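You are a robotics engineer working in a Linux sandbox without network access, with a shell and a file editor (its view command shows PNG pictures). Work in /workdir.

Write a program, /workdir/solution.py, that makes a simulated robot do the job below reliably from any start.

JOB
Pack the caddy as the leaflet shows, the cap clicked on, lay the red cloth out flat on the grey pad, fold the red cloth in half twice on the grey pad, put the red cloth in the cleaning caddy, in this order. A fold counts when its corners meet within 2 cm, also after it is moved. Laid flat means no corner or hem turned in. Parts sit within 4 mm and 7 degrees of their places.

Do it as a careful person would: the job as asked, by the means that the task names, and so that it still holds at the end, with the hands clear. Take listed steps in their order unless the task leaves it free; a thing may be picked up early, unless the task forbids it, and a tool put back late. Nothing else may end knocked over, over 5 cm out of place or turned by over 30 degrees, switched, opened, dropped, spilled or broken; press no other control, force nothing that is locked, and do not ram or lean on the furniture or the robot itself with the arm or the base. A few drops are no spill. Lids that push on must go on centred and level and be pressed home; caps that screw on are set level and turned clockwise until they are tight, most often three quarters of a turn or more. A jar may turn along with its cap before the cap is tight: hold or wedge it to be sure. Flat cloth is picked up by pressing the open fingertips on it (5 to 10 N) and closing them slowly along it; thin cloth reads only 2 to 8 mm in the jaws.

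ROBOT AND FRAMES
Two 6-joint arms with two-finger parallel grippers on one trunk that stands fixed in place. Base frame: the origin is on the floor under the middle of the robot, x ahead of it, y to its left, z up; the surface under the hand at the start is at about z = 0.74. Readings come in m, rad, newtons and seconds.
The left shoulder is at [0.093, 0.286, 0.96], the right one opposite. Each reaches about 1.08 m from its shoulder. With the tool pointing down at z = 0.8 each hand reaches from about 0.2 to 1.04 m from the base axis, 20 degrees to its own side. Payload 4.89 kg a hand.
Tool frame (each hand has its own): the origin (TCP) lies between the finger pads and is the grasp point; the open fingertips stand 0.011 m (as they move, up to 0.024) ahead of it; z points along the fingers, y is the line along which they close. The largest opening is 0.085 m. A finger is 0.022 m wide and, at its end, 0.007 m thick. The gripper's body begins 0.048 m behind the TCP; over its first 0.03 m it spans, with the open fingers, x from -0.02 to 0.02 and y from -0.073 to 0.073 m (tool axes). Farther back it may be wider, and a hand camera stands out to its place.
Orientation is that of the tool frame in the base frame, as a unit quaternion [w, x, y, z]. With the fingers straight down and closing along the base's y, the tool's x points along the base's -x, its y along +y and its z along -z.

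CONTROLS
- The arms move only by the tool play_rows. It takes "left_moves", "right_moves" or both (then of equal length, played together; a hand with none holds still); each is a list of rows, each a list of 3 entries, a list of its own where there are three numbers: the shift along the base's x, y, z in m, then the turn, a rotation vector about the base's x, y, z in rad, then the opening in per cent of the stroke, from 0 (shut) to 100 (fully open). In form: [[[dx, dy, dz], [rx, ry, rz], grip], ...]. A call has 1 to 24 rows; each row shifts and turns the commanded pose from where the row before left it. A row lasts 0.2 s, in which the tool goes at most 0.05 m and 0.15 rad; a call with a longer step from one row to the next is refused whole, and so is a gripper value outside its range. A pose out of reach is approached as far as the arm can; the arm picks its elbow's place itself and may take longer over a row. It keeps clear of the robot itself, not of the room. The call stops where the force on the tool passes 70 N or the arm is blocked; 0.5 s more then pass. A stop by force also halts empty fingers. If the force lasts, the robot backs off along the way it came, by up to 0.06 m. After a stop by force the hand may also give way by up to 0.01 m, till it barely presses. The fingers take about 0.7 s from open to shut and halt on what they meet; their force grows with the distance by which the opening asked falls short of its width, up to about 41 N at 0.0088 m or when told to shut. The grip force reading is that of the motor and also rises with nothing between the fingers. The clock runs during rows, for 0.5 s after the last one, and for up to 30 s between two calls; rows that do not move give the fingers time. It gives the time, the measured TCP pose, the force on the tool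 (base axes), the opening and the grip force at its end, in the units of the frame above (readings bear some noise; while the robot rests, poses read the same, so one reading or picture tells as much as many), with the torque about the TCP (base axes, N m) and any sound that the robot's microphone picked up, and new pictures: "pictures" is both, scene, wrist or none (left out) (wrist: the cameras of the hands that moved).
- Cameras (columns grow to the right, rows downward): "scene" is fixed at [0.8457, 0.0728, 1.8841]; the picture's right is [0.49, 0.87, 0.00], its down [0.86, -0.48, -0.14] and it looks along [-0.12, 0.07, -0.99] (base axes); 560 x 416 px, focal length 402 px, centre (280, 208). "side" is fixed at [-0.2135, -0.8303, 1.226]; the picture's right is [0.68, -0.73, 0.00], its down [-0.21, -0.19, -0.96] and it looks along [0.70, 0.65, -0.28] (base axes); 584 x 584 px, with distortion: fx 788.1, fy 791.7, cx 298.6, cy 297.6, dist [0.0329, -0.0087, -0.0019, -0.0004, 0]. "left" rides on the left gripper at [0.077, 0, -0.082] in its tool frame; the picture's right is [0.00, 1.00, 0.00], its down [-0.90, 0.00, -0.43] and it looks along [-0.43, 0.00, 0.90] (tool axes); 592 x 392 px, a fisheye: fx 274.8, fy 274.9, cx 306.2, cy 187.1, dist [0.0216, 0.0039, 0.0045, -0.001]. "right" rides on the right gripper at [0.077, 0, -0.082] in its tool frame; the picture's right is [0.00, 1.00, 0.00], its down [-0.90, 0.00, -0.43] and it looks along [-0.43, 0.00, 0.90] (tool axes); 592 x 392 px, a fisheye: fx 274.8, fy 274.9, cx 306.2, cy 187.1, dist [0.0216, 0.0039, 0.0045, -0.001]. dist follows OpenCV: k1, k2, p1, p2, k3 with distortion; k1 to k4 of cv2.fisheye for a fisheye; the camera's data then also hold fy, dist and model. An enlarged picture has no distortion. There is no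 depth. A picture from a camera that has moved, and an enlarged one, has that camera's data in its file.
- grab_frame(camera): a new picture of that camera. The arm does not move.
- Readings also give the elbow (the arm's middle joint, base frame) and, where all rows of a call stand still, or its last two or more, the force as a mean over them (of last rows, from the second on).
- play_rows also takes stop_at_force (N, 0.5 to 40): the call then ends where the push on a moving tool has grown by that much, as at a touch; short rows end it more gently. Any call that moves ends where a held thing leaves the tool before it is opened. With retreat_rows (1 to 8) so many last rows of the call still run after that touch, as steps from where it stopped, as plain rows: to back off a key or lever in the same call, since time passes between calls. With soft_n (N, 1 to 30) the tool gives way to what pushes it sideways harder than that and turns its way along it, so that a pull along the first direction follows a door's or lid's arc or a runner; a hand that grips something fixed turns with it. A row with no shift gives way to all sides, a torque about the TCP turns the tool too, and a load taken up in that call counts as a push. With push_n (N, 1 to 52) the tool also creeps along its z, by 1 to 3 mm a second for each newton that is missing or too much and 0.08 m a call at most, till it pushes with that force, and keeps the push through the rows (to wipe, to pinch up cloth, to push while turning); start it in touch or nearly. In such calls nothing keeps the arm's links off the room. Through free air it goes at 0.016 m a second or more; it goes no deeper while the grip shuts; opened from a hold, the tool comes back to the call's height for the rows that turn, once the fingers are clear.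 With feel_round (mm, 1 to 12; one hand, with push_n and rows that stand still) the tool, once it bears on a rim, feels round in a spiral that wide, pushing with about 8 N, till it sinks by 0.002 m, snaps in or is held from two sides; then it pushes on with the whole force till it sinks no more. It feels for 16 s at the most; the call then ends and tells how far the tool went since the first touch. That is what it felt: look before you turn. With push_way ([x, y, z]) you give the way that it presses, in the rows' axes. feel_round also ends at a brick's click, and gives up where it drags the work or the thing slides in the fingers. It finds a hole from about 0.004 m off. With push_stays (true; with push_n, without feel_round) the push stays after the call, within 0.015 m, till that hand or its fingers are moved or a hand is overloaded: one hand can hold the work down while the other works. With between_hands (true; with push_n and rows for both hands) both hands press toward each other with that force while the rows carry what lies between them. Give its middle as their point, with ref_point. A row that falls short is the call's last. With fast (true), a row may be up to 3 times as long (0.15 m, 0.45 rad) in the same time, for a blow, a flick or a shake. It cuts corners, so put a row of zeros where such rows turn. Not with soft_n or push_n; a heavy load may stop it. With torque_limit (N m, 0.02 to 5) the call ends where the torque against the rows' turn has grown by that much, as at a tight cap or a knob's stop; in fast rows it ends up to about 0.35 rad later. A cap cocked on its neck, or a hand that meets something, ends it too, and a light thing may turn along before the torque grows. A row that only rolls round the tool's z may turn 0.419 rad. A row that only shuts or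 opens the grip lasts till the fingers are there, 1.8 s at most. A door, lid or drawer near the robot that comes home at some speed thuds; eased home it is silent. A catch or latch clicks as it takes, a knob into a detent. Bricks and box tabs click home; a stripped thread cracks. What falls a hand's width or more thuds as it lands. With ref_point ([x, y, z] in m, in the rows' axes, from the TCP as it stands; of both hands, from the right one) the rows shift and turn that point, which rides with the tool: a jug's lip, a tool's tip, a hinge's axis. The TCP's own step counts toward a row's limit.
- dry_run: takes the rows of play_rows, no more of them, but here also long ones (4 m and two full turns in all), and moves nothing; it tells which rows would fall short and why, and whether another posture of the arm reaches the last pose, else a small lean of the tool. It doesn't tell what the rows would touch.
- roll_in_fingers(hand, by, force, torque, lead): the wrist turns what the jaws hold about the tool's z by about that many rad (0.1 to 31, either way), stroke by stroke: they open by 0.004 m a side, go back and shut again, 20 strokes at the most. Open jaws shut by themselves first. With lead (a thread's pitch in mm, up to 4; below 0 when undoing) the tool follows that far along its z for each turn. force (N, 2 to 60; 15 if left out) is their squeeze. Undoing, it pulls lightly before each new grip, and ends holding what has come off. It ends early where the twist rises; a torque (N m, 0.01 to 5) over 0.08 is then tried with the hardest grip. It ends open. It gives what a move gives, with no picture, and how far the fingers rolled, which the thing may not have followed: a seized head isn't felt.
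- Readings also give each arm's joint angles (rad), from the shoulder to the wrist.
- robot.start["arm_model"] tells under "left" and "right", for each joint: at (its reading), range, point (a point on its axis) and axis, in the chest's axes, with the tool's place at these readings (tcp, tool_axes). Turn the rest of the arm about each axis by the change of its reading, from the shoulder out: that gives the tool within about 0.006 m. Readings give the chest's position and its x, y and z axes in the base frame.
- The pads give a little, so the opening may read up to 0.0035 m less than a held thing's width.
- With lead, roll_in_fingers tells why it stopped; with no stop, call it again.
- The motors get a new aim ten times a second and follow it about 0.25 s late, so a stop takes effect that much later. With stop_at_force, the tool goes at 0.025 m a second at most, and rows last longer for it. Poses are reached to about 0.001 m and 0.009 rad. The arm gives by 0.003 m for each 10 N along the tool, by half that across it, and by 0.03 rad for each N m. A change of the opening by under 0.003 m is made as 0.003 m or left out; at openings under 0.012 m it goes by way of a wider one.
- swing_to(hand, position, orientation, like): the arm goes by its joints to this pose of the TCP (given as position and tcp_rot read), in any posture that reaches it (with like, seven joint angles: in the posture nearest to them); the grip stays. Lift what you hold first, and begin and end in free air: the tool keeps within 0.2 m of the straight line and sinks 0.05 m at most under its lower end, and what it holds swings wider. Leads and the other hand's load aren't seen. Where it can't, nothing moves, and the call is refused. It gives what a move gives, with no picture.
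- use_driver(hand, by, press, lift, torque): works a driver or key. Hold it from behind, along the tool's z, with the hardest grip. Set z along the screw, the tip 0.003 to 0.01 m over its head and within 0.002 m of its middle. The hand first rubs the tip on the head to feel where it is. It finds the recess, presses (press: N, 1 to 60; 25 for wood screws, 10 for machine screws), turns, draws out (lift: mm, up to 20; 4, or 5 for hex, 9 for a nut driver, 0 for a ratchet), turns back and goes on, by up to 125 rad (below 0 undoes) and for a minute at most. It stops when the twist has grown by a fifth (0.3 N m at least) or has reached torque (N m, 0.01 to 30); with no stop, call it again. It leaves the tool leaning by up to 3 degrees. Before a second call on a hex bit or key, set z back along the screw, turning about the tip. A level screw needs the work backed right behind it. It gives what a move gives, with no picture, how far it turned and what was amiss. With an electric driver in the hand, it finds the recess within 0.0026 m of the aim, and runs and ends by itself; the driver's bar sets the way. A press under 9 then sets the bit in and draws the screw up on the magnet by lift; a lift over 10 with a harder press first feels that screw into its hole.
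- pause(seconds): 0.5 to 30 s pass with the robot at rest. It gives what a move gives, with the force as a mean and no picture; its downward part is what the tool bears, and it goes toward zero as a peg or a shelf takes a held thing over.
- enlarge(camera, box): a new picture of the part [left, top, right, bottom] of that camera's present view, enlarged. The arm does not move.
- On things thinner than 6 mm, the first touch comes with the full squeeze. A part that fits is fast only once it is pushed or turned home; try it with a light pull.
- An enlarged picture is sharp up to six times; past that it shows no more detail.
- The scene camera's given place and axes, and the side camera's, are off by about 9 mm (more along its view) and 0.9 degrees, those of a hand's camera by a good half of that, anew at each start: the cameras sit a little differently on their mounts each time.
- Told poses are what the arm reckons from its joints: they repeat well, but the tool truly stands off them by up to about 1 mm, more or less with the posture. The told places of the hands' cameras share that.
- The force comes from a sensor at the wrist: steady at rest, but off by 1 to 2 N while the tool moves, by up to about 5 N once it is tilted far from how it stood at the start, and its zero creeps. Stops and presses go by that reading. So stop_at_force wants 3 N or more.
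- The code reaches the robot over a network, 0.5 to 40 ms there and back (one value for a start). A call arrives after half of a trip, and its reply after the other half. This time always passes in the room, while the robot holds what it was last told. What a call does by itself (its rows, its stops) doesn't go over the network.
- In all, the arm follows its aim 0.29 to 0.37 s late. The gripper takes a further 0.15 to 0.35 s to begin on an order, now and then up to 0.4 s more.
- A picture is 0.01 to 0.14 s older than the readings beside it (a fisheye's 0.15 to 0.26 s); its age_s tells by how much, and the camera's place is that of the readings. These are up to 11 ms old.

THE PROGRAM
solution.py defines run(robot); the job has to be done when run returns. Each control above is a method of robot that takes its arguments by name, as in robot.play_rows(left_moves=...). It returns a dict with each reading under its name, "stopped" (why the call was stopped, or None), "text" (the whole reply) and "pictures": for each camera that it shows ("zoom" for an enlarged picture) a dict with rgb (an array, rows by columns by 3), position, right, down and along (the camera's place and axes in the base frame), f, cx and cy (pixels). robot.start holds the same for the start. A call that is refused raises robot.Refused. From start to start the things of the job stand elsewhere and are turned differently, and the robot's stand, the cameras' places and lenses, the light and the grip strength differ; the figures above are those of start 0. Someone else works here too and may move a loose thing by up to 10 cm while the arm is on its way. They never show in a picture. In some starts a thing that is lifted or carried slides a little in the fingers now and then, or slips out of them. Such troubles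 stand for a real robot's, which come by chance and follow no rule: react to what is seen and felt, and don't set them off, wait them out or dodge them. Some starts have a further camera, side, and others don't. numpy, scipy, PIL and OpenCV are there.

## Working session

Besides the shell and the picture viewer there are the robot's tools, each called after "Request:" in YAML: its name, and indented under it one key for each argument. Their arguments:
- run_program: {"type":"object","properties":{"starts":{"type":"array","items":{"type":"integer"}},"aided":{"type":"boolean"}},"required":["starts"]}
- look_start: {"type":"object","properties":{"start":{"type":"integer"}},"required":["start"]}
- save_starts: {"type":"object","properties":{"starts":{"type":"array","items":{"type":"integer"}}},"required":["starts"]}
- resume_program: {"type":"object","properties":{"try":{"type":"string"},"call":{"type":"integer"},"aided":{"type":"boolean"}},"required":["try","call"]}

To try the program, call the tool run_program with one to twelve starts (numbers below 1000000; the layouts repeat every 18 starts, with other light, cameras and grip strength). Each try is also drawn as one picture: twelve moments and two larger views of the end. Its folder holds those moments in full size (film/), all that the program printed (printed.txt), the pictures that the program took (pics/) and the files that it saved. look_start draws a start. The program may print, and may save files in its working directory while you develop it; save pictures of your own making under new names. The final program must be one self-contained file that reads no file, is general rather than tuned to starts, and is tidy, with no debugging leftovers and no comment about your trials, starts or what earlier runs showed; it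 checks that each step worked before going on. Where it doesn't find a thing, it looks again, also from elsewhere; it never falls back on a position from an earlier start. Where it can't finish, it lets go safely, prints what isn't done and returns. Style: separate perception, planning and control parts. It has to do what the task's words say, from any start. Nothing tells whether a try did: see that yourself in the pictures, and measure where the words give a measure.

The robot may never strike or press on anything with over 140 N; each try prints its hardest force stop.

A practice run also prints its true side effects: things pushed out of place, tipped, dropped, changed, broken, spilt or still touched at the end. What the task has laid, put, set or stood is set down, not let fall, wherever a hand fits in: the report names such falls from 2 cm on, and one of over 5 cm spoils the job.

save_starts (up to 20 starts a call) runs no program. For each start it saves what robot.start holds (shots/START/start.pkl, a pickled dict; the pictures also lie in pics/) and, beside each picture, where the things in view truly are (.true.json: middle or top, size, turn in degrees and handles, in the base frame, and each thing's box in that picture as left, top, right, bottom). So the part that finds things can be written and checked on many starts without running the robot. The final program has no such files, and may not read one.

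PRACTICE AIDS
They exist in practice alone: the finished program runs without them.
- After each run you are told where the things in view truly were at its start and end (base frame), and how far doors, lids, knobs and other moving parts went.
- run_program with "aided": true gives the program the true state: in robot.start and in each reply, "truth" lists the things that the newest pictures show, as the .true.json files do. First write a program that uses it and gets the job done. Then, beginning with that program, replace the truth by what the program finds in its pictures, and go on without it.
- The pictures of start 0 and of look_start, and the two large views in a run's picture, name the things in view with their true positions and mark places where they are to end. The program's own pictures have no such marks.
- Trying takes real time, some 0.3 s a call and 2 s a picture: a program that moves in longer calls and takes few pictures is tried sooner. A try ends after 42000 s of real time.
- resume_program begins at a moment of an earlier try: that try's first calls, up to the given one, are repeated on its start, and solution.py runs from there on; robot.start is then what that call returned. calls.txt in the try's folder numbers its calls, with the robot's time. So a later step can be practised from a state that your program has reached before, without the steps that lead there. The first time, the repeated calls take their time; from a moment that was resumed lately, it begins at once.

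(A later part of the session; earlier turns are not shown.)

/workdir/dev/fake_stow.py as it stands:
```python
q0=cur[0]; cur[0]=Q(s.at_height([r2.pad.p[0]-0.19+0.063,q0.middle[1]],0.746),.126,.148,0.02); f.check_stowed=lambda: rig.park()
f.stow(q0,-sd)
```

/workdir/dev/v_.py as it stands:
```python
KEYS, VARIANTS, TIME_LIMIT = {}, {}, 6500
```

```bash
cd /workdir/dev; ls; wc -l src/*.py; cat build.py; cat var.py; cat fake2.py
```

```text
b1.py
b2.py
b3.py
b_a.py
b_p.py
b_q.py
b_s.py
b_x1.py
b_y1.py
build.py
c1.py
dbg.py
e1.py
e2.py
e3.py
e4.py
e5.py
e6.py
e7.py
e8.py
ed.py
f1.py
f2.py
fake.py
fake2.py
fake_stow.py
fakebody.py
grid.py
lib.py
mk.py
mont.py
see.sh
show.sh
src
t
t_bot.py
t_brush.py
t_cal.py
t_cloth.py
t_col.py
t_data.py
t_end.py
t_felt.py
t_flat.py
t_folds.py
t_heap.py
t_heaps.py
t_held.py
t_hem.py
t_inhand.py
t_inhand2.py
t_lay.py
t_meas.py
t_parts.py
t_plan.py
t_prop.py
t_rake.py
t_sheet.py
tools.py
v_.py
var.py
x_cloth.py
    31 src/00_head.py
   114 src/10_geom.py
   189 src/20_camera.py
   138 src/25_edges.py
   181 src/30_fixtures.py
   264 src/35_parts.py
   214 src/40_cloth.py
   125 src/50_kin.py
   125 src/55_room.py
   173 src/57_grasps.py
   463 src/60_holds.py
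   145 src/70_ctl.py
   313 src/72_survey.py
   229 src/75_pack.py
   346 src/80_fold.py
    68 src/90_job.py
  3118 total
import glob,sys,os
D=os.path.dirname(os.path.abspath(__file__))
def source(): return "\n\n".join(open(f).read().rstrip()+"\n" for f in sorted(glob.glob(D+'/src/*.py')))
if __name__=='__main__':
    s=source()
    open(D+'/lib.py','w').write(s)
    for extra in sys.argv[1:]:
        s+="\n\n"+open(extra).read()
    compile(s,'solution.py','exec')
    open(D+'/../solution.py','w').write(s)
    print(len(s.splitlines()),'lines')
"""var.py 'python dict of start -> variant' [limit]: writes v_.py"""
import sys,pickle,numpy as np
V=eval(sys.argv[1]); K={n:np.round(pickle.load(open(f'/workdir/shots/{n}/start.pkl','rb'))['pictures']['scene']['position'],4).tolist() for n in V}
open('/workdir/dev/v_.py','w').write('KEYS, VARIANTS, TIME_LIMIT = %r, %r, %s\n'%(K,V,sys.argv[2] if len(sys.argv)>2 else 1300))
"""dry test of folds and stow on the layouts"""
import sys
args=sys.argv[1:]; sys.argv=sys.argv[:1]
from fake import *
import math,traceback
def Q(m,a,b,yaw=0):
    q=t_cloth.Q(m,a,b,yaw); S=s.Sheet.__new__(s.Sheet); c=q.corners; S.outline=np.vstack([np.linspace(c[i],c[(i+1)%4],100) for i in range(4)]); S.depth=lambda p: np.ones(len(p)); S.share=a*b/.296**2; q.blunt=np.zeros(4); q.sheet=S; S.quad=q; S.end=lambda c,o,w: s.Pose(c,s.turn(s.UP*s.bearing(w))); q.flaw=lambda f:None; return q
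s.Quad=lambda sh:sh.quad; s.tipshot=lambda *a:0; s.inspected=lambda *a:0
for n in map(int,args):
    R,room,T=t_cloth.setup(n); r2=s.Room(); r2.pad=s.Pose(room.pad.p); r2.caddy=s.Pose(room.caddy.p); r2.packed=set(s.PARTS); r2.leaflet=room.leaflet; r2.outline=np.array([[-1,0,room.pad.p[0]-0.19]]); r2.brink=0.19
    bot=Bot(pickle.load(open(f'/workdir/shots/{n}/start.pkl','rb'))); rig=s.Rig(bot,r2); rig.move(s.PARKING); s.Survey(rig,r2).touch_brink()
    cur=[None]
    class Sv:
        track_caddy=staticmethod(lambda b: None)
        cloth_round=staticmethod(lambda *a: cur[0].sheet)
        @staticmethod
        def cloth(): rig.park(); return cur[0].sheet
    f=s.Folder(rig,r2,Sv); f.planner=s.ClothPlanner(rig.arms,r2)
    keeper=s.HANDS[int(r2.pad.p[1]<-0.02)]; sd=s.SIDES[keeper]; t0=bot.r['time_s']
    try:
        spine,way=f.fold_once(Q(r2.pad.p+[0,0,.002],.296,.296),keeper); side=sd*np.cross(s.UP,way)
        m=spine.p-0.131*side-0.058*way; cur[0]=Q(m,.148,.296,s.bearing(way))
        ck=f.check_fold; f.check_fold=lambda k:None; so=f.slip_off
        def slip(h,r):
            print('   end tilts',{k:s.Hold.of(rig.pose(k)).tilt.round(2).tolist() for k in h},'roll',[round(rig.arms[k].roll(rig.pose(k)),2) for k in h]); so(h,r)
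        f.slip_off=slip
        f.fold_again(keeper,spine,way); cur[0]=Q(m-0.074*side,.148,.148,s.bearing(way)); rig.park()
        if hasattr(f,'shove'):
            f.slip_off=so; exec(open('/workdir/dev/fake_stow.py').read())
        print(n,r2.pad.p.round(3),keeper,'ok %.0f s'%(bot.r['time_s']-t0))
    except s.Trouble as e:
        print(n,r2.pad.p.round(3),keeper,'TROUBLE',e,[(x.name,x.line[:60]) for x in traceback.extract_tb(e.__traceback__)][1:4])
```

```bash
cd /workdir/dev; cat src/80_fold.py
```

```text
# ======================================================================================
# Control: spreading, folding and stowing the cloth
# ======================================================================================

PINCH_FORCE = 7.0
# Least openings of the shut jaws with two plies of cloth between them, as in a pinch, and with four.
TWO_PLIES, FOUR_PLIES = 0.0017, 0.0031


class Pincher:
    """Takes hold of cloth, carries it and lets it go."""

    def __init__(self, rig, room, survey):
        self.rig, self.room, self.survey = rig, room, survey
        self.planner = self.sheet = None

    def inspect(self):
        """Looks at the cloth and at what stands round it, with the hands out of the way."""
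        self.sheet = self.survey.cloth()
        self.planner = ClothPlanner(self.rig.arms, self.room)
        inspected(self, self.sheet)  #D
        return self.sheet

    def holding(self, hand):
        return self.rig.asked[hand] == 0.0 and 0.0012 < self.rig.gap(hand) < 0.03

    def follow(self, steps, gaps=None, **options):
        """Takes the hands through a list of holds; returns the last."""
        path = self.planner.path(steps, 0.0 if gaps is None else gaps)
        self.rig.move(path, None if gaps is None else dict.fromkeys(path, gaps), **options)
        return steps[-1]

    def carry(self, steps, **options):
        """The same with the cloth in the fingers."""
        holds = self.follow(steps, **options)
        if not all(map(self.holding, holds)):
            raise Trouble("the cloth has slipped from the fingers")
        return holds

    def press(self, hand, force):
        """Lowers the hand from just over the cloth till it pushes on it."""
        rig = self.rig
        idle = rig.force(hand)[2]
        for _ in range(3):
            rig.grip({hand: rig.asked[hand]}, rows=6, push_n=force, push_way=[0, 0, -1])
            if rig.force(hand)[2] - idle > 0.65 * force:
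                break
        log("  press", hand, balance(rig, hand))  #D

    def pinch(self, holds):
        """Presses the open fingertips on the cloth, shuts them along it and lifts it a little."""
        rig, empty, lifted = self.rig, list(holds), {}
        for hand in sorted(holds, key=lambda h: -holds[h].p[0]):
            rig.travel(hand, holds[hand].opened().pose(PINCH_GAP).raised(PINCH_HOVER), PINCH_GAP)
        for gap in PINCH_GAP + np.array([0.0, 0.006, 0.012]):
            for hand in empty:
                pose = holds[hand].opened().pose(gap)
                if gap > PINCH_GAP:
                    rig.move({hand: pose.raised(PINCH_HOVER)}, {hand: gap}, step=0.01)
                rig.move({hand: pose.raised(0.006)}, step=0.01, stop_at_force=5.0)
                self.press(hand, PINCH_FORCE)
            self.gather({hand: holds[hand] for hand in empty}, gap)
            lifted.update({h: holds[h].at(Hold.of(rig.pose(h)).p + 0.018 * UP) for h in empty})
            try:
                rig.move({h: lifted[h].pose() for h in empty}, step=0.005)
            except Stopped:
                rig.rest()
            pinched(rig, holds)  #D
            empty = [hand for hand in holds if rig.gap(hand) < TWO_PLIES]
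            if not empty:
                return lifted
        raise Trouble("the fingers did not catch the cloth")

    def gather(self, holds, gap):
        """Shuts the pressed fingers slowly, rubbing a little; they rise as they grow longer."""
        rig, parts = self.rig, np.minimum(np.arange(1, 14) / 10, 1.0)
        gaps = np.where(gap * (1 - parts) > 0.012, gap * (1 - parts), 0.0)
        rise = finger_reach(0.0) - finger_reach(gap) - 0.0008
        rig.play({h: [rig.pose(h).shifted(t * (hold.draw * hold.line + rise * UP)
                                          + 0.0006 * (i % 2) * heading(hold.yaw)) for i, t in enumerate(parts)]
                  for h, hold in holds.items()}, dict.fromkeys(holds, gaps))

    def unpinch(self, holds):
        """Opens the fingers on the cloth as they were shut, which smooths the pinch out, and lifts them."""
        for gap in np.arange(PINCH_GAP, 0.013, -0.008):
            opened = {h: hold.toward(hold.opened(), gap / PINCH_GAP) for h, hold in holds.items()}
            if self.planner.allows(opened, gap):
                break
        gaps = np.maximum(gap * np.minimum(np.arange(2, 10) / 7, 1.0), 0.012)
        self.follow([holds] + course(holds, opened, 7), gaps)
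        self.withdraw(opened)

    def withdraw(self, holds):
        """Lifts the empty hands; the robot may take the end of their push for a loss, and stop."""
        gap = max(self.rig.asked[hand] for hand in holds)
        try:
            self.follow([shifted(holds, PINCH_HOVER * UP)], [gap])
        except Stopped:
            self.follow([shifted(holds, PINCH_HOVER * UP)], [gap])

    def free_hands(self):
        """Frees the hands after trouble; cloth that hangs from one of them is laid on the pad."""
        rig, pad = self.rig, self.room.pad
        holder = next((hand for hand in HANDS if self.holding(hand)
                       and rig.pose(hand).p[2] > pad.p[2] + 0.07), None)
        for hand in HANDS:
            if hand != holder and not rig.parked(hand):
                rig.grip({hand: max(rig.gap(hand), 0.03)})
                clear = rig.arms[hand].drawn_in(backed_off(rig.pose(hand), 0.04))
                rig.move({hand: [clear, rig.arms[hand].drawn_in(clear.raised(0.03))]}, step=0.015)
                rig.park(hand)
        if holder:
            try:
                self.follow(self.planner.trailing({holder: Hold.of(rig.pose(holder))}))
            finally:
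                self.unpinch({holder: Hold.of(rig.pose(holder))})


class Spreader(Pincher):
    """Lays the cloth flat on the pad."""

    def __init__(self, rig, room, survey):
        super().__init__(rig, room, survey)
        self.opener, self.tries_left, self.strokes = Opener(), 60, 0

    def lay_flat(self):
        """Works on the cloth till it lies flat on the pad; returns its Quad."""
        while self.tries_left:
            self.tries_left -= 1
            sheet = self.inspect()
            try:
                quad = Quad(sheet) if sheet.share > 0.9 else None
                if not self.improve(sheet, quad):
                    return quad
            except Trouble as trouble:
                log("TROUBLE", trouble)  #D
                print("Trying again, as %s." % trouble)
                self.free_hands()
        raise Hopeless("the cloth does not lie flat")

    def improve(self, sheet, quad):
        """Does what the cloth needs next; tells whether it needed anything."""
        pad = self.room.pad
        if quad and not quad.flaw(0, 0.003 if self.strokes > 1 else 0.0):
            if np.abs(pad.inverse().apply(quad.corners)[:, :2]).max() < Pad.SIDE / 2 - 0.002:
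                return False
            self.slide(quad, int(np.argmax(quad.outs @ (pad.p - quad.middle))))
        elif quad and not quad.flaw(0, 0.012) and quad.blunt.max() > 0.009 and self.strokes < 2:
            self.strokes += 1
            self.smooth(quad, int(quad.blunt.argmax()))
        elif not any(map(self.open_out, self.opener.grabs(sheet, quad))):
            raise Trouble("the hands cannot reach the cloth")
        return True

    def smooth(self, quad, corner):
        """Strokes out a corner that curls up, and presses it down."""
        hand, steps = self.planner.stroking(quad, corner)
        log("  SMOOTH", hand, quad.corners[corner])  #D
        self.rig.travel(hand, steps[0][hand].pose().raised(PINCH_HOVER), 0.0)
        self.follow(course(shifted(steps[0], PINCH_HOVER * UP), steps[0], 4) + steps)
        self.press(hand, PINCH_FORCE)
        self.withdraw(steps[-1])

    def open_out(self, grab):
        """Lifts the cloth by a grab and lays it down again; tells whether the hands could reach it."""
        alone = len(grab.places) == 1
        carry = self.planner.hauling(grab) if alone else self.planner.spreading(grab)
        if carry is None:
            return False
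        planned(self, carry)  #D
        holds, self.strokes = self.pinch(carry.start), 0
        if alone:
            holds = self.carry(self.planner.trailing(holds))
            self.opener.note(holds, [])
            self.unpinch(holds)
        else:
            span = self.stretch(carry, holds)
            self.opener.note(carry.end, [hand for hand in HANDS if self.rig.gap(hand) > FOUR_PLIES + 0.0004])
            self.lay_out(grab, carry, span)
        return True

    def stretch(self, carry, holds):
        """Takes the pinched cloth aloft and draws it taut; returns how far apart the hands then are."""
        rig = self.rig
        span = min(np.linalg.norm(holds["left"].p - holds["right"].p) - 0.002, 0.26)
        holds = self.carry(course(holds, carry.aloft(spanned(carry.end, span)), 20, 0.5))
        if not 0.22 < span < 0.25:
            rig.rest()
            apart = course(holds, spanned(holds, 0.42), int((0.42 - span) / 0.005))
            self.carry([holds] + list(itertools.takewhile(self.planner.allows, apart)), stop_at_force=3.0)
            span = np.linalg.norm(Hold.of(rig.pose("left")).p - Hold.of(rig.pose("right")).p) - 0.003
        hung(rig, span)  #D
        return span

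    def lay_out(self, grab, carry, span):
        """Trails the hanging cloth over the pad and lets it go: a bundle well inside, a sheet past the edge."""
        end = shifted(spanned(carry.end, span), max(span / 2 - 0.15, 0.0) * self.room.pad.R[:, 1])
        hang = 0.252 + min(grab.unseen / 3, 0.06)
        high, touching, trailing = carry.aloft(end), carry.aloft(end, hang), carry.hanging(end, 0.2, hang - 0.035)
        low = self.carry(course(high, touching, 4) + course(touching, trailing, 7)
                         + course(trailing, shifted(end, 0.012 * UP), 13))
        hem = at_height(middle_of(low), middle_of(end)[2])
        sheet = self.survey.cloth_round(hem - 0.14 * carry.way, 0.4)
        log("  extent", [round(sheet.breadth(hem, -carry.way, d), 3) for d in (0.1, 0.2, 0.22)], grab.drape); sheet.share and inspected(self, sheet)  #D
        if grab.drape and sheet.breadth(hem, -carry.way, 0.205) > 0.24:
            self.unpinch(self.carry(course(low, self.planner.beyond_brink(end, 0.035), 7)))
            self.slide(Quad(self.inspect()), 0)
        elif not sheet.breadth(hem, -carry.way, 0.12):
            back = shifted(end, -0.08 * carry.way)
            self.unpinch(self.carry(course(low, shifted(back, 0.03 * UP), 6) + [back]))
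        else:
            self.unpinch(self.carry(course(low, end, 2)))

    def slide(self, quad, edge):
        """Draws the cloth by this edge to the pad's middle, under the shut fingertips."""
        rig, steps = self.rig, self.planner.sliding(quad, edge)
        for hand, pose in self.planner.poses(shifted(steps[0], PINCH_HOVER * UP)).items():
            rig.travel(hand, pose, 0.0)
        self.follow(course(shifted(steps[0], PINCH_HOVER * UP), shifted(steps[0], 0.005 * UP), 3))
        for hand in HANDS:
            self.press(hand, 4.0)
        depth = {h: (Hold.of(rig.pose(h)).p[2] - steps[0][h].p[2]) * UP for h in HANDS}
        steps = [{h: hold.shifted(depth[h]) for h, hold in holds.items()} for holds in steps]
        self.withdraw(self.follow(steps + steps[-1:]))


class Folder(Spreader):
    """Folds the flat cloth and stows it, and looks at it after each step."""

    def fold_once(self, quad):
        """Folds the flat cloth in half; returns its Quad, and the hand and hold that keep an end of its spine."""
        keeper = HANDS[int(self.room.pad.p[1] < -0.02)]
        carry, free = self.planner.folding(quad, keeper), other_hand(keeper)
        if carry is None:
            raise Trouble("the hands cannot reach the cloth's middle line")
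        planned(self, carry)  #D
        self.opener = Opener(favoured=-carry.way)
        carry.end = self.carry(self.planner.doubling(carry, self.pinch(carry.start)))
        shot(self.rig, "down", middle_of(carry.end) - 0.05 * carry.way)  #D
        self.slip_off(free, carry.end[free], 0.045 * carry.way - 0.003 * UP)
        waiting = self.planner.clamping(carry.end[keeper].p, carry.way, SIDES[keeper]).shifted(-0.06 * carry.way)
        self.rig.travel(free, waiting.pose(), CLAMP_GAP)
        middle = at_height(middle_of(carry.end) - 0.06 * carry.way, self.room.pad.p[2] + 0.002)
        return self.checked(self.survey.cloth_round(middle, 0.4), 1), keeper, carry.end[keeper]

    def checked(self, sheet, folds):
        """The Quad of a sheet that should be neatly folded so many times."""
        sheet.share and inspected(self, sheet); log("FOLD", folds, corner_spread(self.rig)); checkpoint(self.rig, "fold%d" % folds)  #D
        if abs(sheet.share * 2 ** folds - 1) > 0.25:
            raise Trouble("the cloth is not folded in half")
        quad = Quad(sheet)
        if quad.flaw(folds):
            raise Trouble("the fold is not neat: " + quad.flaw(folds))
        return quad

    def slip_off(self, hand, hold, run):
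        """Opens the fingers a little and draws them off the cloth's edge."""
        self.follow([{hand: hold}] * 3, [0.022] * 3)
        self.withdraw(self.follow(course({hand: hold}, {hand: hold.shifted(run)}, 6), [0.022] * 6))

    def clamp(self, hand, hold, least):
        """Shuts the level fingers on all plies of a hem that juts out over the table's edge."""
        rig, shut = self.rig, hold.pose()
        wide = shut.raised(-0.006)
        rig.travel(hand, backed_off(wide, 0.06), CLAMP_GAP)
        rig.move({hand: wide}, step=0.012, stop_at_force=6.0)
        tipshot(rig, [hand], "open", 0.0, 0.12)  #D
        rig.play({hand: [wide.toward(shut, t) for t in np.arange(1, 9) / 8]},
                 {hand: np.linspace(CLAMP_GAP, 0.014, 8)})
        rig.grip({hand: 0.0})
        pinched(rig, [hand]); shot(rig, "clamp", hold.p, 0.2)  #D
        if rig.gap(hand) < least:
            raise Trouble("the fingers did not catch all plies")
        return hold

    def fold_again(self, quad, keeper, spine):
        """Takes the jutting corners, and turns that end of the doubled cloth over onto the other."""
        planner, free, side = self.planner, other_hand(keeper), SIDES[keeper]
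        near, far = quad.corners[[2, 3][::int(side)]]
        outward = unit(near - far)
        way = side * np.cross(outward, UP)
        holds = {keeper: spine, free: self.clamp(free, planner.clamping(near - 0.015 * outward, way, side), TWO_PLIES)}
        steps, lay = planner.turning_over(holds, keeper, (near + far) / 2, way), quad.sheet.end(far, -outward, way)
        self.carry(steps[:14])
        shot(self.rig, "mid", quad.middle + 0.05 * UP, 0.35)  #D
        sheet = self.survey.cloth_round(far + 0.07 * (way + outward), 0.26)
        sheet.share and inspected(self, sheet)  #D
        lies = sheet.end(far, -outward, way)
        log("  crept", lay.p, lies.p, np.degrees(bearing((lies @ lay.inverse()).R[:, 0])))  #D
        holds = self.carry(planner.steered(steps[14:], lies @ lay.inverse()))
        shot(self.rig, "over", middle_of(holds), 0.25)  #D
        self.opener = Opener(corner=lies.p)
        self.slip_off(keeper, holds[keeper], 0.03 * way + 0.012 * UP)
        self.slip_off(free, holds[free], -0.028 * way + 0.012 * UP)
        quad = self.checked(self.inspect(), 2)
        log("  corners off", np.linalg.norm((quad.corners - lies.p)[:, :2], axis=1).min())  #D
        if np.linalg.norm((quad.corners - lies.p)[:, :2], axis=1).min() > 0.017:
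            raise Trouble("the upper corners lie past the lower ones")
        return quad

    def shove(self, quad, depth):
        """Pushes the folded cloth from behind till its hems jut out over the table's edge."""
        rig, (hand, steps) = self.rig, self.planner.shoving(quad, depth)
        pose = steps[0][hand].pose(SHOVE_GAP)
        rig.travel(hand, pose.raised(PINCH_HOVER), SHOVE_GAP)
        rig.move({hand: pose.raised(0.004)}, step=0.012, stop_at_force=5.0)
        self.press(hand, 3.0)
        sunk = (rig.pose(hand).p[2] - pose.p[2] + 0.0005) * UP
        steps = [shifted(holds, sunk) for holds in steps]
        self.follow(steps + steps[-1:], [SHOVE_GAP] * (len(steps) + 1))
        shot(rig, "shoved", middle_of(steps[-1]) - 0.06 * self.room.pad.R[:, 0], 0.25)  #D
        self.withdraw(self.follow([shifted(steps[-1], 0.008 * self.room.pad.R[:, 0] + 0.002 * UP)], [SHOVE_GAP]))

    def take_folded(self, quad, aside):
        """Clamps the folded cloth by its hems, this far left of their middle; returns the hold."""
        depth = (quad.midpoint(0) - quad.midpoint(2)) @ quad.outs[0]
        for _ in range(3):
            self.shove(quad, depth)
            quad = Quad(self.inspect())
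            way = quad.outs[0]
            point = quad.midpoint(0) + aside * np.cross(UP, way) - depth * way
            log("  jut", -self.planner.inside(point))  #D
            if self.planner.inside(point) < 0.008 - JUT:
                return self.clamp("right", self.planner.clamping(point, way, -1), FOUR_PLIES)
        raise Trouble("the folded cloth does not come to the table's edge")

    def stow(self, quad, open_side):
        """Lays the folded cloth in the caddy's tray; its corners lie to the left (1) or right (-1)."""
        room, aside = self.room, open_side * OFF_MIDDLE
        hold = self.take_folded(quad, aside)
        self.opener = Opener()
        holds = self.carry(self.planner.ferrying(self.planner.stowing(hold, aside)))
        shot(self.rig, "ferry", self.rig.pose("right").p - 0.08 * UP)  #D
        self.survey.track_caddy(Box(Pose(holds["right"].p - 0.08 * UP), (0.2, 0.2, 0.18), is_round=True))
        self.planner = ClothPlanner(self.rig.arms, room)
        carry = self.planner.stowing(hold, aside)
        holds = self.carry(self.planner.bedding(carry, holds))
        shot(self.rig, "down", room.caddy.apply(Caddy.TRAY_MIDDLE))  #D
        self.slip_off("right", holds["right"], 0.018 * carry.way + 0.02 * UP)
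        sheet = self.inspect()
        shot(self.rig, "stowed", room.caddy.apply(Caddy.TRAY_MIDDLE))  #D
        log("STOWED", corner_spread(self.rig)); checkpoint(self.rig, "stowed")  #D
        if np.abs(room.caddy.inverse().apply(sheet.outline) - Caddy.TRAY_MIDDLE)[:, :2].max() > 0.118:
            raise Trouble("the cloth does not lie inside the tray")
        if not 0.2 < sheet.share < 0.3 or Quad(sheet).blunt.max() > 0.024:
            raise Trouble("the cloth has come out of its folds")
```

```bash
cd /workdir/dev; cat src/00_head.py src/90_job.py; cat dbg.py
```

```text
"""Pack the cleaning caddy, then spread, fold and stow the red cloth."""

import copy
import functools
import heapq
import itertools
import math

import cv2
import numpy as np
from scipy import ndimage
from scipy.spatial import ConvexHull
from scipy.spatial.distance import cdist
from scipy.spatial.transform import Rotation

HANDS = ("left", "right")
SIDES = {"left": 1.0, "right": -1.0}
STROKE = 0.085
UP = np.array([0.0, 0.0, 1.0])


class Trouble(Exception):
    """A step cannot go on as planned."""


class Stopped(Trouble):
    """The robot ended a motion early."""


class Hopeless(Exception):
    """A step cannot be done, and trying again would not help."""
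# ======================================================================================
# The job
# ======================================================================================

class Job:
    """Takes the steps in their order, and keeps the list of what is still to do."""

    CLOTH_STEPS = ["lay the cloth flat", "fold it once", "fold it again", "put it in the caddy"]

    def __init__(self, robot):
        room = Room()
        self.rig = Rig(robot, room)
        self.survey = Survey(self.rig, room)
        self.packer = Packer(self.rig, room, self.survey)
        self.folder = Folder(self.rig, room, self.survey)
        self.to_do = ["pack the " + part.name for part in PARTS] + self.CLOTH_STEPS

    def work(self):
        self.survey.begin()
        checkpoint(self.rig, "begin")  #D
        for part in PARTS:
            self.survey.overview()
            self.packer.pack(part)
            self.to_do.pop(0)
            checkpoint(self.rig, part.name.split()[-1])  #D
        for attempt in range(8):
            self.to_do = list(self.CLOTH_STEPS)
            try:
                if attempt:
                    self.folder.free_hands()
                return self.see_to_cloth()
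            except Trouble as trouble:
                print("Starting afresh with the cloth, as %s." % trouble)
                log("TROUBLE afresh", trouble)  #D
        raise Hopeless("the cloth does not come out right")

    def see_to_cloth(self):
        quad = self.folder.lay_flat()
        checkpoint(self.rig, "flat")  #D
        self.to_do.pop(0)
        quad, keeper, spine = self.folder.fold_once(quad)
        self.to_do.pop(0)
        quad = self.folder.fold_again(quad, keeper, spine)
        self.to_do.pop(0)
        self.folder.stow(quad, -SIDES[keeper])
        self.to_do.pop(0)

    def let_go(self):
        """Sets down what the hands hold and takes them clear, as far as that can be done."""
        worker = self.packer if len(self.to_do) > len(self.CLOTH_STEPS) else self.folder
        for step in (worker.free_hands, self.rig.park):
            try:
                step()
            except Trouble as trouble:
                print("While letting go: %s." % trouble)


def run(robot):
    debug_start(robot)  #D
    job = Job(robot)
    try:
        job.work()
    except (Trouble, Hopeless) as reason:
        log("GIVING UP", reason)  #D
        print("Giving up, as %s." % reason)
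        job.let_go()
    except Exception: log(traceback.format_exc())  #D
    print("Not done: %s." % ", ".join(job.to_do) if job.to_do else "The job is done.")
import pickle, time, traceback
np.set_printoptions(precision=4, suppress=True, linewidth=170)
T0 = time.time(); TRUE = {}; NPIC = [0]; LASTPIC = [0]
def log(*a):
    with open('log.txt', 'a') as f: print(*a, file=f)
def keep(name, obj): pickle.dump(obj, open(name + '.pkl', 'wb'))
def note(reply):
    for t in reply.get('truth', []) or []:
        TRUE[t['name'], 'centre' in t] = t
def truth(name, centre=True): return TRUE.get((name, centre))
def pictured(rig, cam, reply):
    note(reply); NPIC[0] += 1; LASTPIC[0] = next(iter(reply["pictures"].values()))
LIMIT = [700]
def played(rig, paths, count, options):
    r = rig.reading
    if time.time() - T0 > LIMIT[0]: raise RuntimeError('time limit')
    extra = [l[:170] for l in r['text'].split('\n') if l.strip() and not l.startswith(('left_', 'right_', 'chest', 'time_s', 'left joints', 'right joints', 'stopped', 'truth'))]
    log('    t%.1f' % r['time_s'], count, {k: v for k, v in options.items() if k != 'push_way'} or '', *['%s %s gap %.1f gf %.0f F %s' % (h[0], rig.pose(h).p, 1000 * rig.gap(h), r[h + '_grip_force'], rig.force(h).round(1)) for h in paths], 'STOP ' + r['stopped'][:130] if r['stopped'] else '', extra or '')
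def off(rig, part, pose):
    t = truth(part.name)
    if not t: return ''
    return 'err %s tilt %.1f/%s' % (((pose.p - t['centre']) * 1000).round(1), math.degrees(math.acos(min(1, abs(pose.R[2, 2])))), t.get('tilt'))
def caddy_off(rig, pose):
    t = truth('cleaning caddy')
    if not t: return ''
    return 'err %s yaw %.1f/%s' % (((pose.raised(0.021).p - t['centre']) * 1000).round(1), math.degrees(bearing(pose.R[:, 0])), t.get('yaw'))
def told(s):
    r = s.room
    log('overview caddy', caddy_off(s.rig, r.caddy), 'heap', r.heap and (r.heap.pose.p, r.heap.half), *['\n    %s %s' % (p.name, off(s.rig, p, q)) for p, q in r.loose.items()])
def where(rig, hand, part, tag):
    ld = rig.loads[hand]
    log('  at', tag, 'seat off', ((rig.pose(hand) @ ld[1]).p - rig.room.seat(part).p) * 1000 if ld else (rig.pose(hand).p - rig.room.seat(part).p) * 1000, 'T', rig.reading[hand + '_ft_torque'])
def checkpoint(rig, name):
    r = rig.room
    keep('cp_' + name, dict(cams={n: (c.correction.p, c.correction.R, c.gains) for n, c in rig.cameras.items()}, pad=(r.pad.p, r.pad.R), outline=r.outline, brink=r.brink, **({'caddy': (r.caddy.p, r.caddy.R)} if r.caddy else {}), packed=[p.name for p in r.packed], t=rig.reading['time_s']))
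    log('CHECKPOINT', name, 't', rig.reading['time_s'], 'pics', NPIC[0], 'real', round(time.time() - T0))
def resumed(robot, cp):
    """rig for a resumed run; cp is a checkpoint pickle"""
    d = pickle.load(open(cp, 'rb'))
    robot.start['pictures'] = {}
    for n in HANDS + ('scene',):
        r = robot.grab_frame(camera=n); note(r); robot.start['pictures'][n] = r['pictures'][n]
    room = Room(); rig = Rig(robot, room); survey = Survey(rig, room)
    for n, (p, R, g) in d['cams'].items():
        rig.cameras[n].correction = Pose(p, R); rig.cameras[n].gains = g
    room.pad = Pose(*d['pad']); room.packed = {p for p in PARTS if p.name in d['packed']}
    scene = View(rig.cameras['scene'], robot.start['pictures']['scene'], np.vstack([rig.balls(h) for h in HANDS]))
    room.outline = d.get('outline', None)
    if room.outline is None: room.outline = spot_table(scene, room.pad)
    room.brink = d.get('brink', 0.192)
    room.leaflet = spot_leaflet(scene, room.pad); room.caddy = Pose(*d['caddy']) if 'caddy' in d else Caddy.spot(scene, room.table)
    for h in HANDS:
        if rig.gap(h) < 0.008: rig.asked[h] = 0.0
    return room, rig, survey
NSHEET = [0]
def true_corners(rig):
    t = truth('red cloth')
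    return (np.array(t['own_corners']), t['lies_open']) if t and 'own_corners' in t else (np.zeros((0, 3)), 0)
def sheet_seen(rig, S, tag=''):
    tc, opened = true_corners(rig); NSHEET[0] += 1
    im = np.clip(S.rgb * 200 / np.percentile(S.rgb[S.mask > 0], 95), 0, 255).astype(np.uint8).copy()
    cv2.polylines(im, [S.plan.cell(S.outline).round().astype(np.int32)], True, (255, 255, 0), 1)
    im = np.ascontiguousarray(im.transpose(1, 0, 2)[::-1, ::-1]); H, W = im.shape[:2]
    def px(p): c = S.plan.cell(p); return (int(W - 1 - c[1]), int(H - 1 - c[0]))
    for e, col in zip(S.hems(), [(0, 255, 0), (255, 160, 0), (60, 60, 255)]): cv2.polylines(im, [np.array([px(p) for p in e.line], np.int32)], False, col, 2)
    keep('sheet%02d' % NSHEET[0], dict(rgb=S.rgb.astype(np.float16), seen=S.seen, origin=S.plan.origin, z=S.plan.z, true=tc))
    for p in tc: cv2.circle(im, px(p), 4, (0, 255, 255), 2)
    cv2.putText(im, '%s %.0f%% true %.0f t%.0f' % (tag, 100 * S.share, 100 * opened if opened <= 1.5 else opened, rig.reading['time_s']), (5, 22), 0, 0.7, (255, 255, 0), 2)
    cv2.imwrite('sheet%02d.png' % NSHEET[0], im[..., ::-1])
    log('SHEET', NSHEET[0], tag, 'area %.3f' % S.share, 'true', opened, (1000 * tc).round().astype(int).tolist(), 'hems', ['%.0f/%.0f' % (1000 * e.length, 1000 * e.merit) for e in S.hems()], 't%.0f' % rig.reading['time_s'], 'real', round(time.time() - T0))
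def side_shot(rig, p, size=0.5):
    try:
        r = rig.robot.grab_frame(camera='side') if 'side' not in SIDE else None
        if r: SIDE['side'] = r['pictures']['side']
        q = SIDE['side']; L = Lens(q); e = told_pose(q); u = L.pixels(e.inverse().apply(p)); h = L.f[0] * size / 2 / np.linalg.norm(p - e.p)
        u = np.clip(u, h, L.size - h); r = rig.robot.enlarge(camera='side', box=[int(v) for v in (*(u - h), *(u + h))]); note(r); return r
    except Exception as ex:
        r = rig.robot.grab_frame(camera='scene'); note(r); return r
SIDE = {}
def tips_vs_corners(rig, hands):
    tc, _ = true_corners(rig); out = []
    for h in hands:
        tip = rig.pose(h) @ Pose([0, 0, 0.024])
        if len(tc):
            k = np.linalg.norm(tc - tip.p, axis=1).argmin(); out.append('%s gap %.1f gf %.0f corner%d in tool %s' % (h[0], 1000 * rig.gap(h), rig.squeeze(h), k, (1000 * tip.inverse().apply(tc[k])).round(0)))
        else: out.append('%s gap %.1f gf %.0f' % (h[0], 1000 * rig.gap(h), rig.squeeze(h)))
    return out
def pinched(rig, holds):
    log('  PINCHED', ['%s gap %.1f gf %.0f' % (h[0], 1000 * rig.gap(h), rig.squeeze(h)) for h in holds])
def planned(f, c):
    log('  PLAN cost %.1f way %s' % (c.cost, c.way.round(1)), 'FLIP' * getattr(c, 'flip', 0), *['%s %s yaw %.2f lean %.2f draw %.0f -> %s swing %.2f lean %.2f' % (h[0], x.p.round(3), x.yaw, np.linalg.norm(x.tilt), 1000 * x.draw, c.end[h].p.round(3), c.end[h].yaw - x.yaw, np.linalg.norm(c.end[h].tilt)) for h, x in c.start.items()])
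    fn = 'sheet%02d.png' % f.shown if hasattr(f, 'shown') else None
    if fn:
        im = cv2.imread(fn); H, W = im.shape[:2]
        def px(p): q = f.sheet.plan.cell(p); return (int(W - 1 - q[1]), int(H - 1 - q[0]))
        for x in c.start.values():
            o = x.opened().p
            for s in (1, -1): cv2.line(im, px(o + s * 0.024 * x.line + 0.011 * heading(x.yaw)), px(o + s * 0.024 * x.line - 0.011 * heading(x.yaw)), (255, 0, 255), 5)
        cv2.imwrite(fn, im)
def hung(rig, span):
    m = (rig.pose('left').p + rig.pose('right').p) / 2; m = m if m[0] > 0.5 else rig.room.pad.p
    r = side_shot(rig, at_height(m, (m[2] + 0.74) / 2), 0.55 if m[2] > 1 else 0.4); NSHEET[0] += 1
    cv2.imwrite('sheet%02d.png' % NSHEET[0], next(iter(r['pictures'].values()))['rgb'][..., ::-1])
    log('  HUNG span %.3f' % span, *tips_vs_corners(rig, HANDS), [rig.force(h).round(1) for h in HANDS])
NTIP = [0]; TIPS = [True]
def tipshot(rig, hands, tag, dz=0.0, size=0.09):
    if not TIPS[0]: return
    for h in hands:
        p = rig.pose(h).apply([0, 0, 0.022]) + dz * UP
        rig.zoom(h, p, size); NTIP[0] += 1
        cv2.imwrite('tip%02d_%03d_%s_%s.png' % (NSHEET[0], NTIP[0], h[0], tag), LASTPIC[0]['rgb'][..., ::-1])
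def keep_shot(tag):
    NTIP[0] += 1; cv2.imwrite('tip%02d_%03d_%s.png' % (NSHEET[0], NTIP[0], tag), LASTPIC[0]['rgb'][..., ::-1])
def corners_now(rig, tag):
    rig.rest(); note(rig.robot.grab_frame(camera='scene')); tc, o = true_corners(rig)
    log('  CORNERS', tag, 't%.0f' % rig.reading['time_s'], o, (tc * 1000).round().astype(int).tolist()); return tc
def quad_seen(f, tag):
    sheet = f.inspect(); q = Quad(sheet); sheet_seen(f.rig, sheet, tag); f.sheet = sheet; f.shown = NSHEET[0]
    log('  QUAD', (q.corners[:, :2] * 1000).round().astype(int).tolist(), 'len', (q.lengths * 1000).round(), 'blunt', (q.blunt * 1000).round(), 'ragged %.0f' % (1000 * q.ragged))
    return q
def balance(rig, h):
    q = rig.pose(h); F = rig.force(h); T = np.array(rig.reading[h + '_ft_torque'])
    return 'F %.1f off %.0f z %.4f' % (F[2], 1000 * (T @ q.R[:, 0]) / -max(F[2], 1), q.apply([0, 0, finger_reach(rig.gap(h))])[2])
def corner_spread(rig):
    tc, o = true_corners(rig); d = cdist(tc, tc)
    return 'pairs 01 %.0f 12 %.0f 23 %.0f 30 %.0f 02 %.0f 13 %.0f' % tuple(1000 * d[a, b] for a, b in ((0, 1), (1, 2), (2, 3), (3, 0), (0, 2), (1, 3)))
def shot(rig, tag, p=None, size=0.3):
    rig.rest(); r = side_shot(rig, rig.room.pad.p + 0.03 * UP if p is None else p, size); NTIP[0] += 1
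    cv2.imwrite('tip%02d_%03d_side_%s.png' % (NSHEET[0], NTIP[0], tag), next(iter(r['pictures'].values()))['rgb'][..., ::-1])
    tc, o = true_corners(rig); log('  SHOT', tag, o, (tc * 1000).round().astype(int).tolist(), truth('red cloth').get('top_z'), ['%s gap %.1f gf %.0f' % (h[0], 1000 * rig.gap(h), rig.squeeze(h)) for h in HANDS])
def inspected(f, sheet):
    sheet_seen(f.rig, sheet); f.sheet = sheet; f.shown = NSHEET[0]
    try:
        q = Quad(sheet)
        log('  QUAD', (q.corners[:, :2] * 1000).round().astype(int).tolist(), 'len', (q.lengths * 1000).round(), 'blunt', (q.blunt * 1000).round(), 'ragged %.0f' % (1000 * q.ragged))
    except Exception as e: log('  QUAD failed', e)
def debug_start(robot):
    import os, re
    note(robot.start); cwd = os.getcwd(); m = re.search(r'start(\d+)', cwd)
    key = np.round(robot.start['pictures']['scene']['position'], 4).tolist()
    n = min(KEYS, key=lambda k: np.linalg.norm(np.array(KEYS[k]) - key)) if KEYS else -1
    LIMIT[0] = TIME_LIMIT
    log('START', n, cwd, key)
KEYS, VARIANTS, TIME_LIMIT = {}, {}, 1300
```

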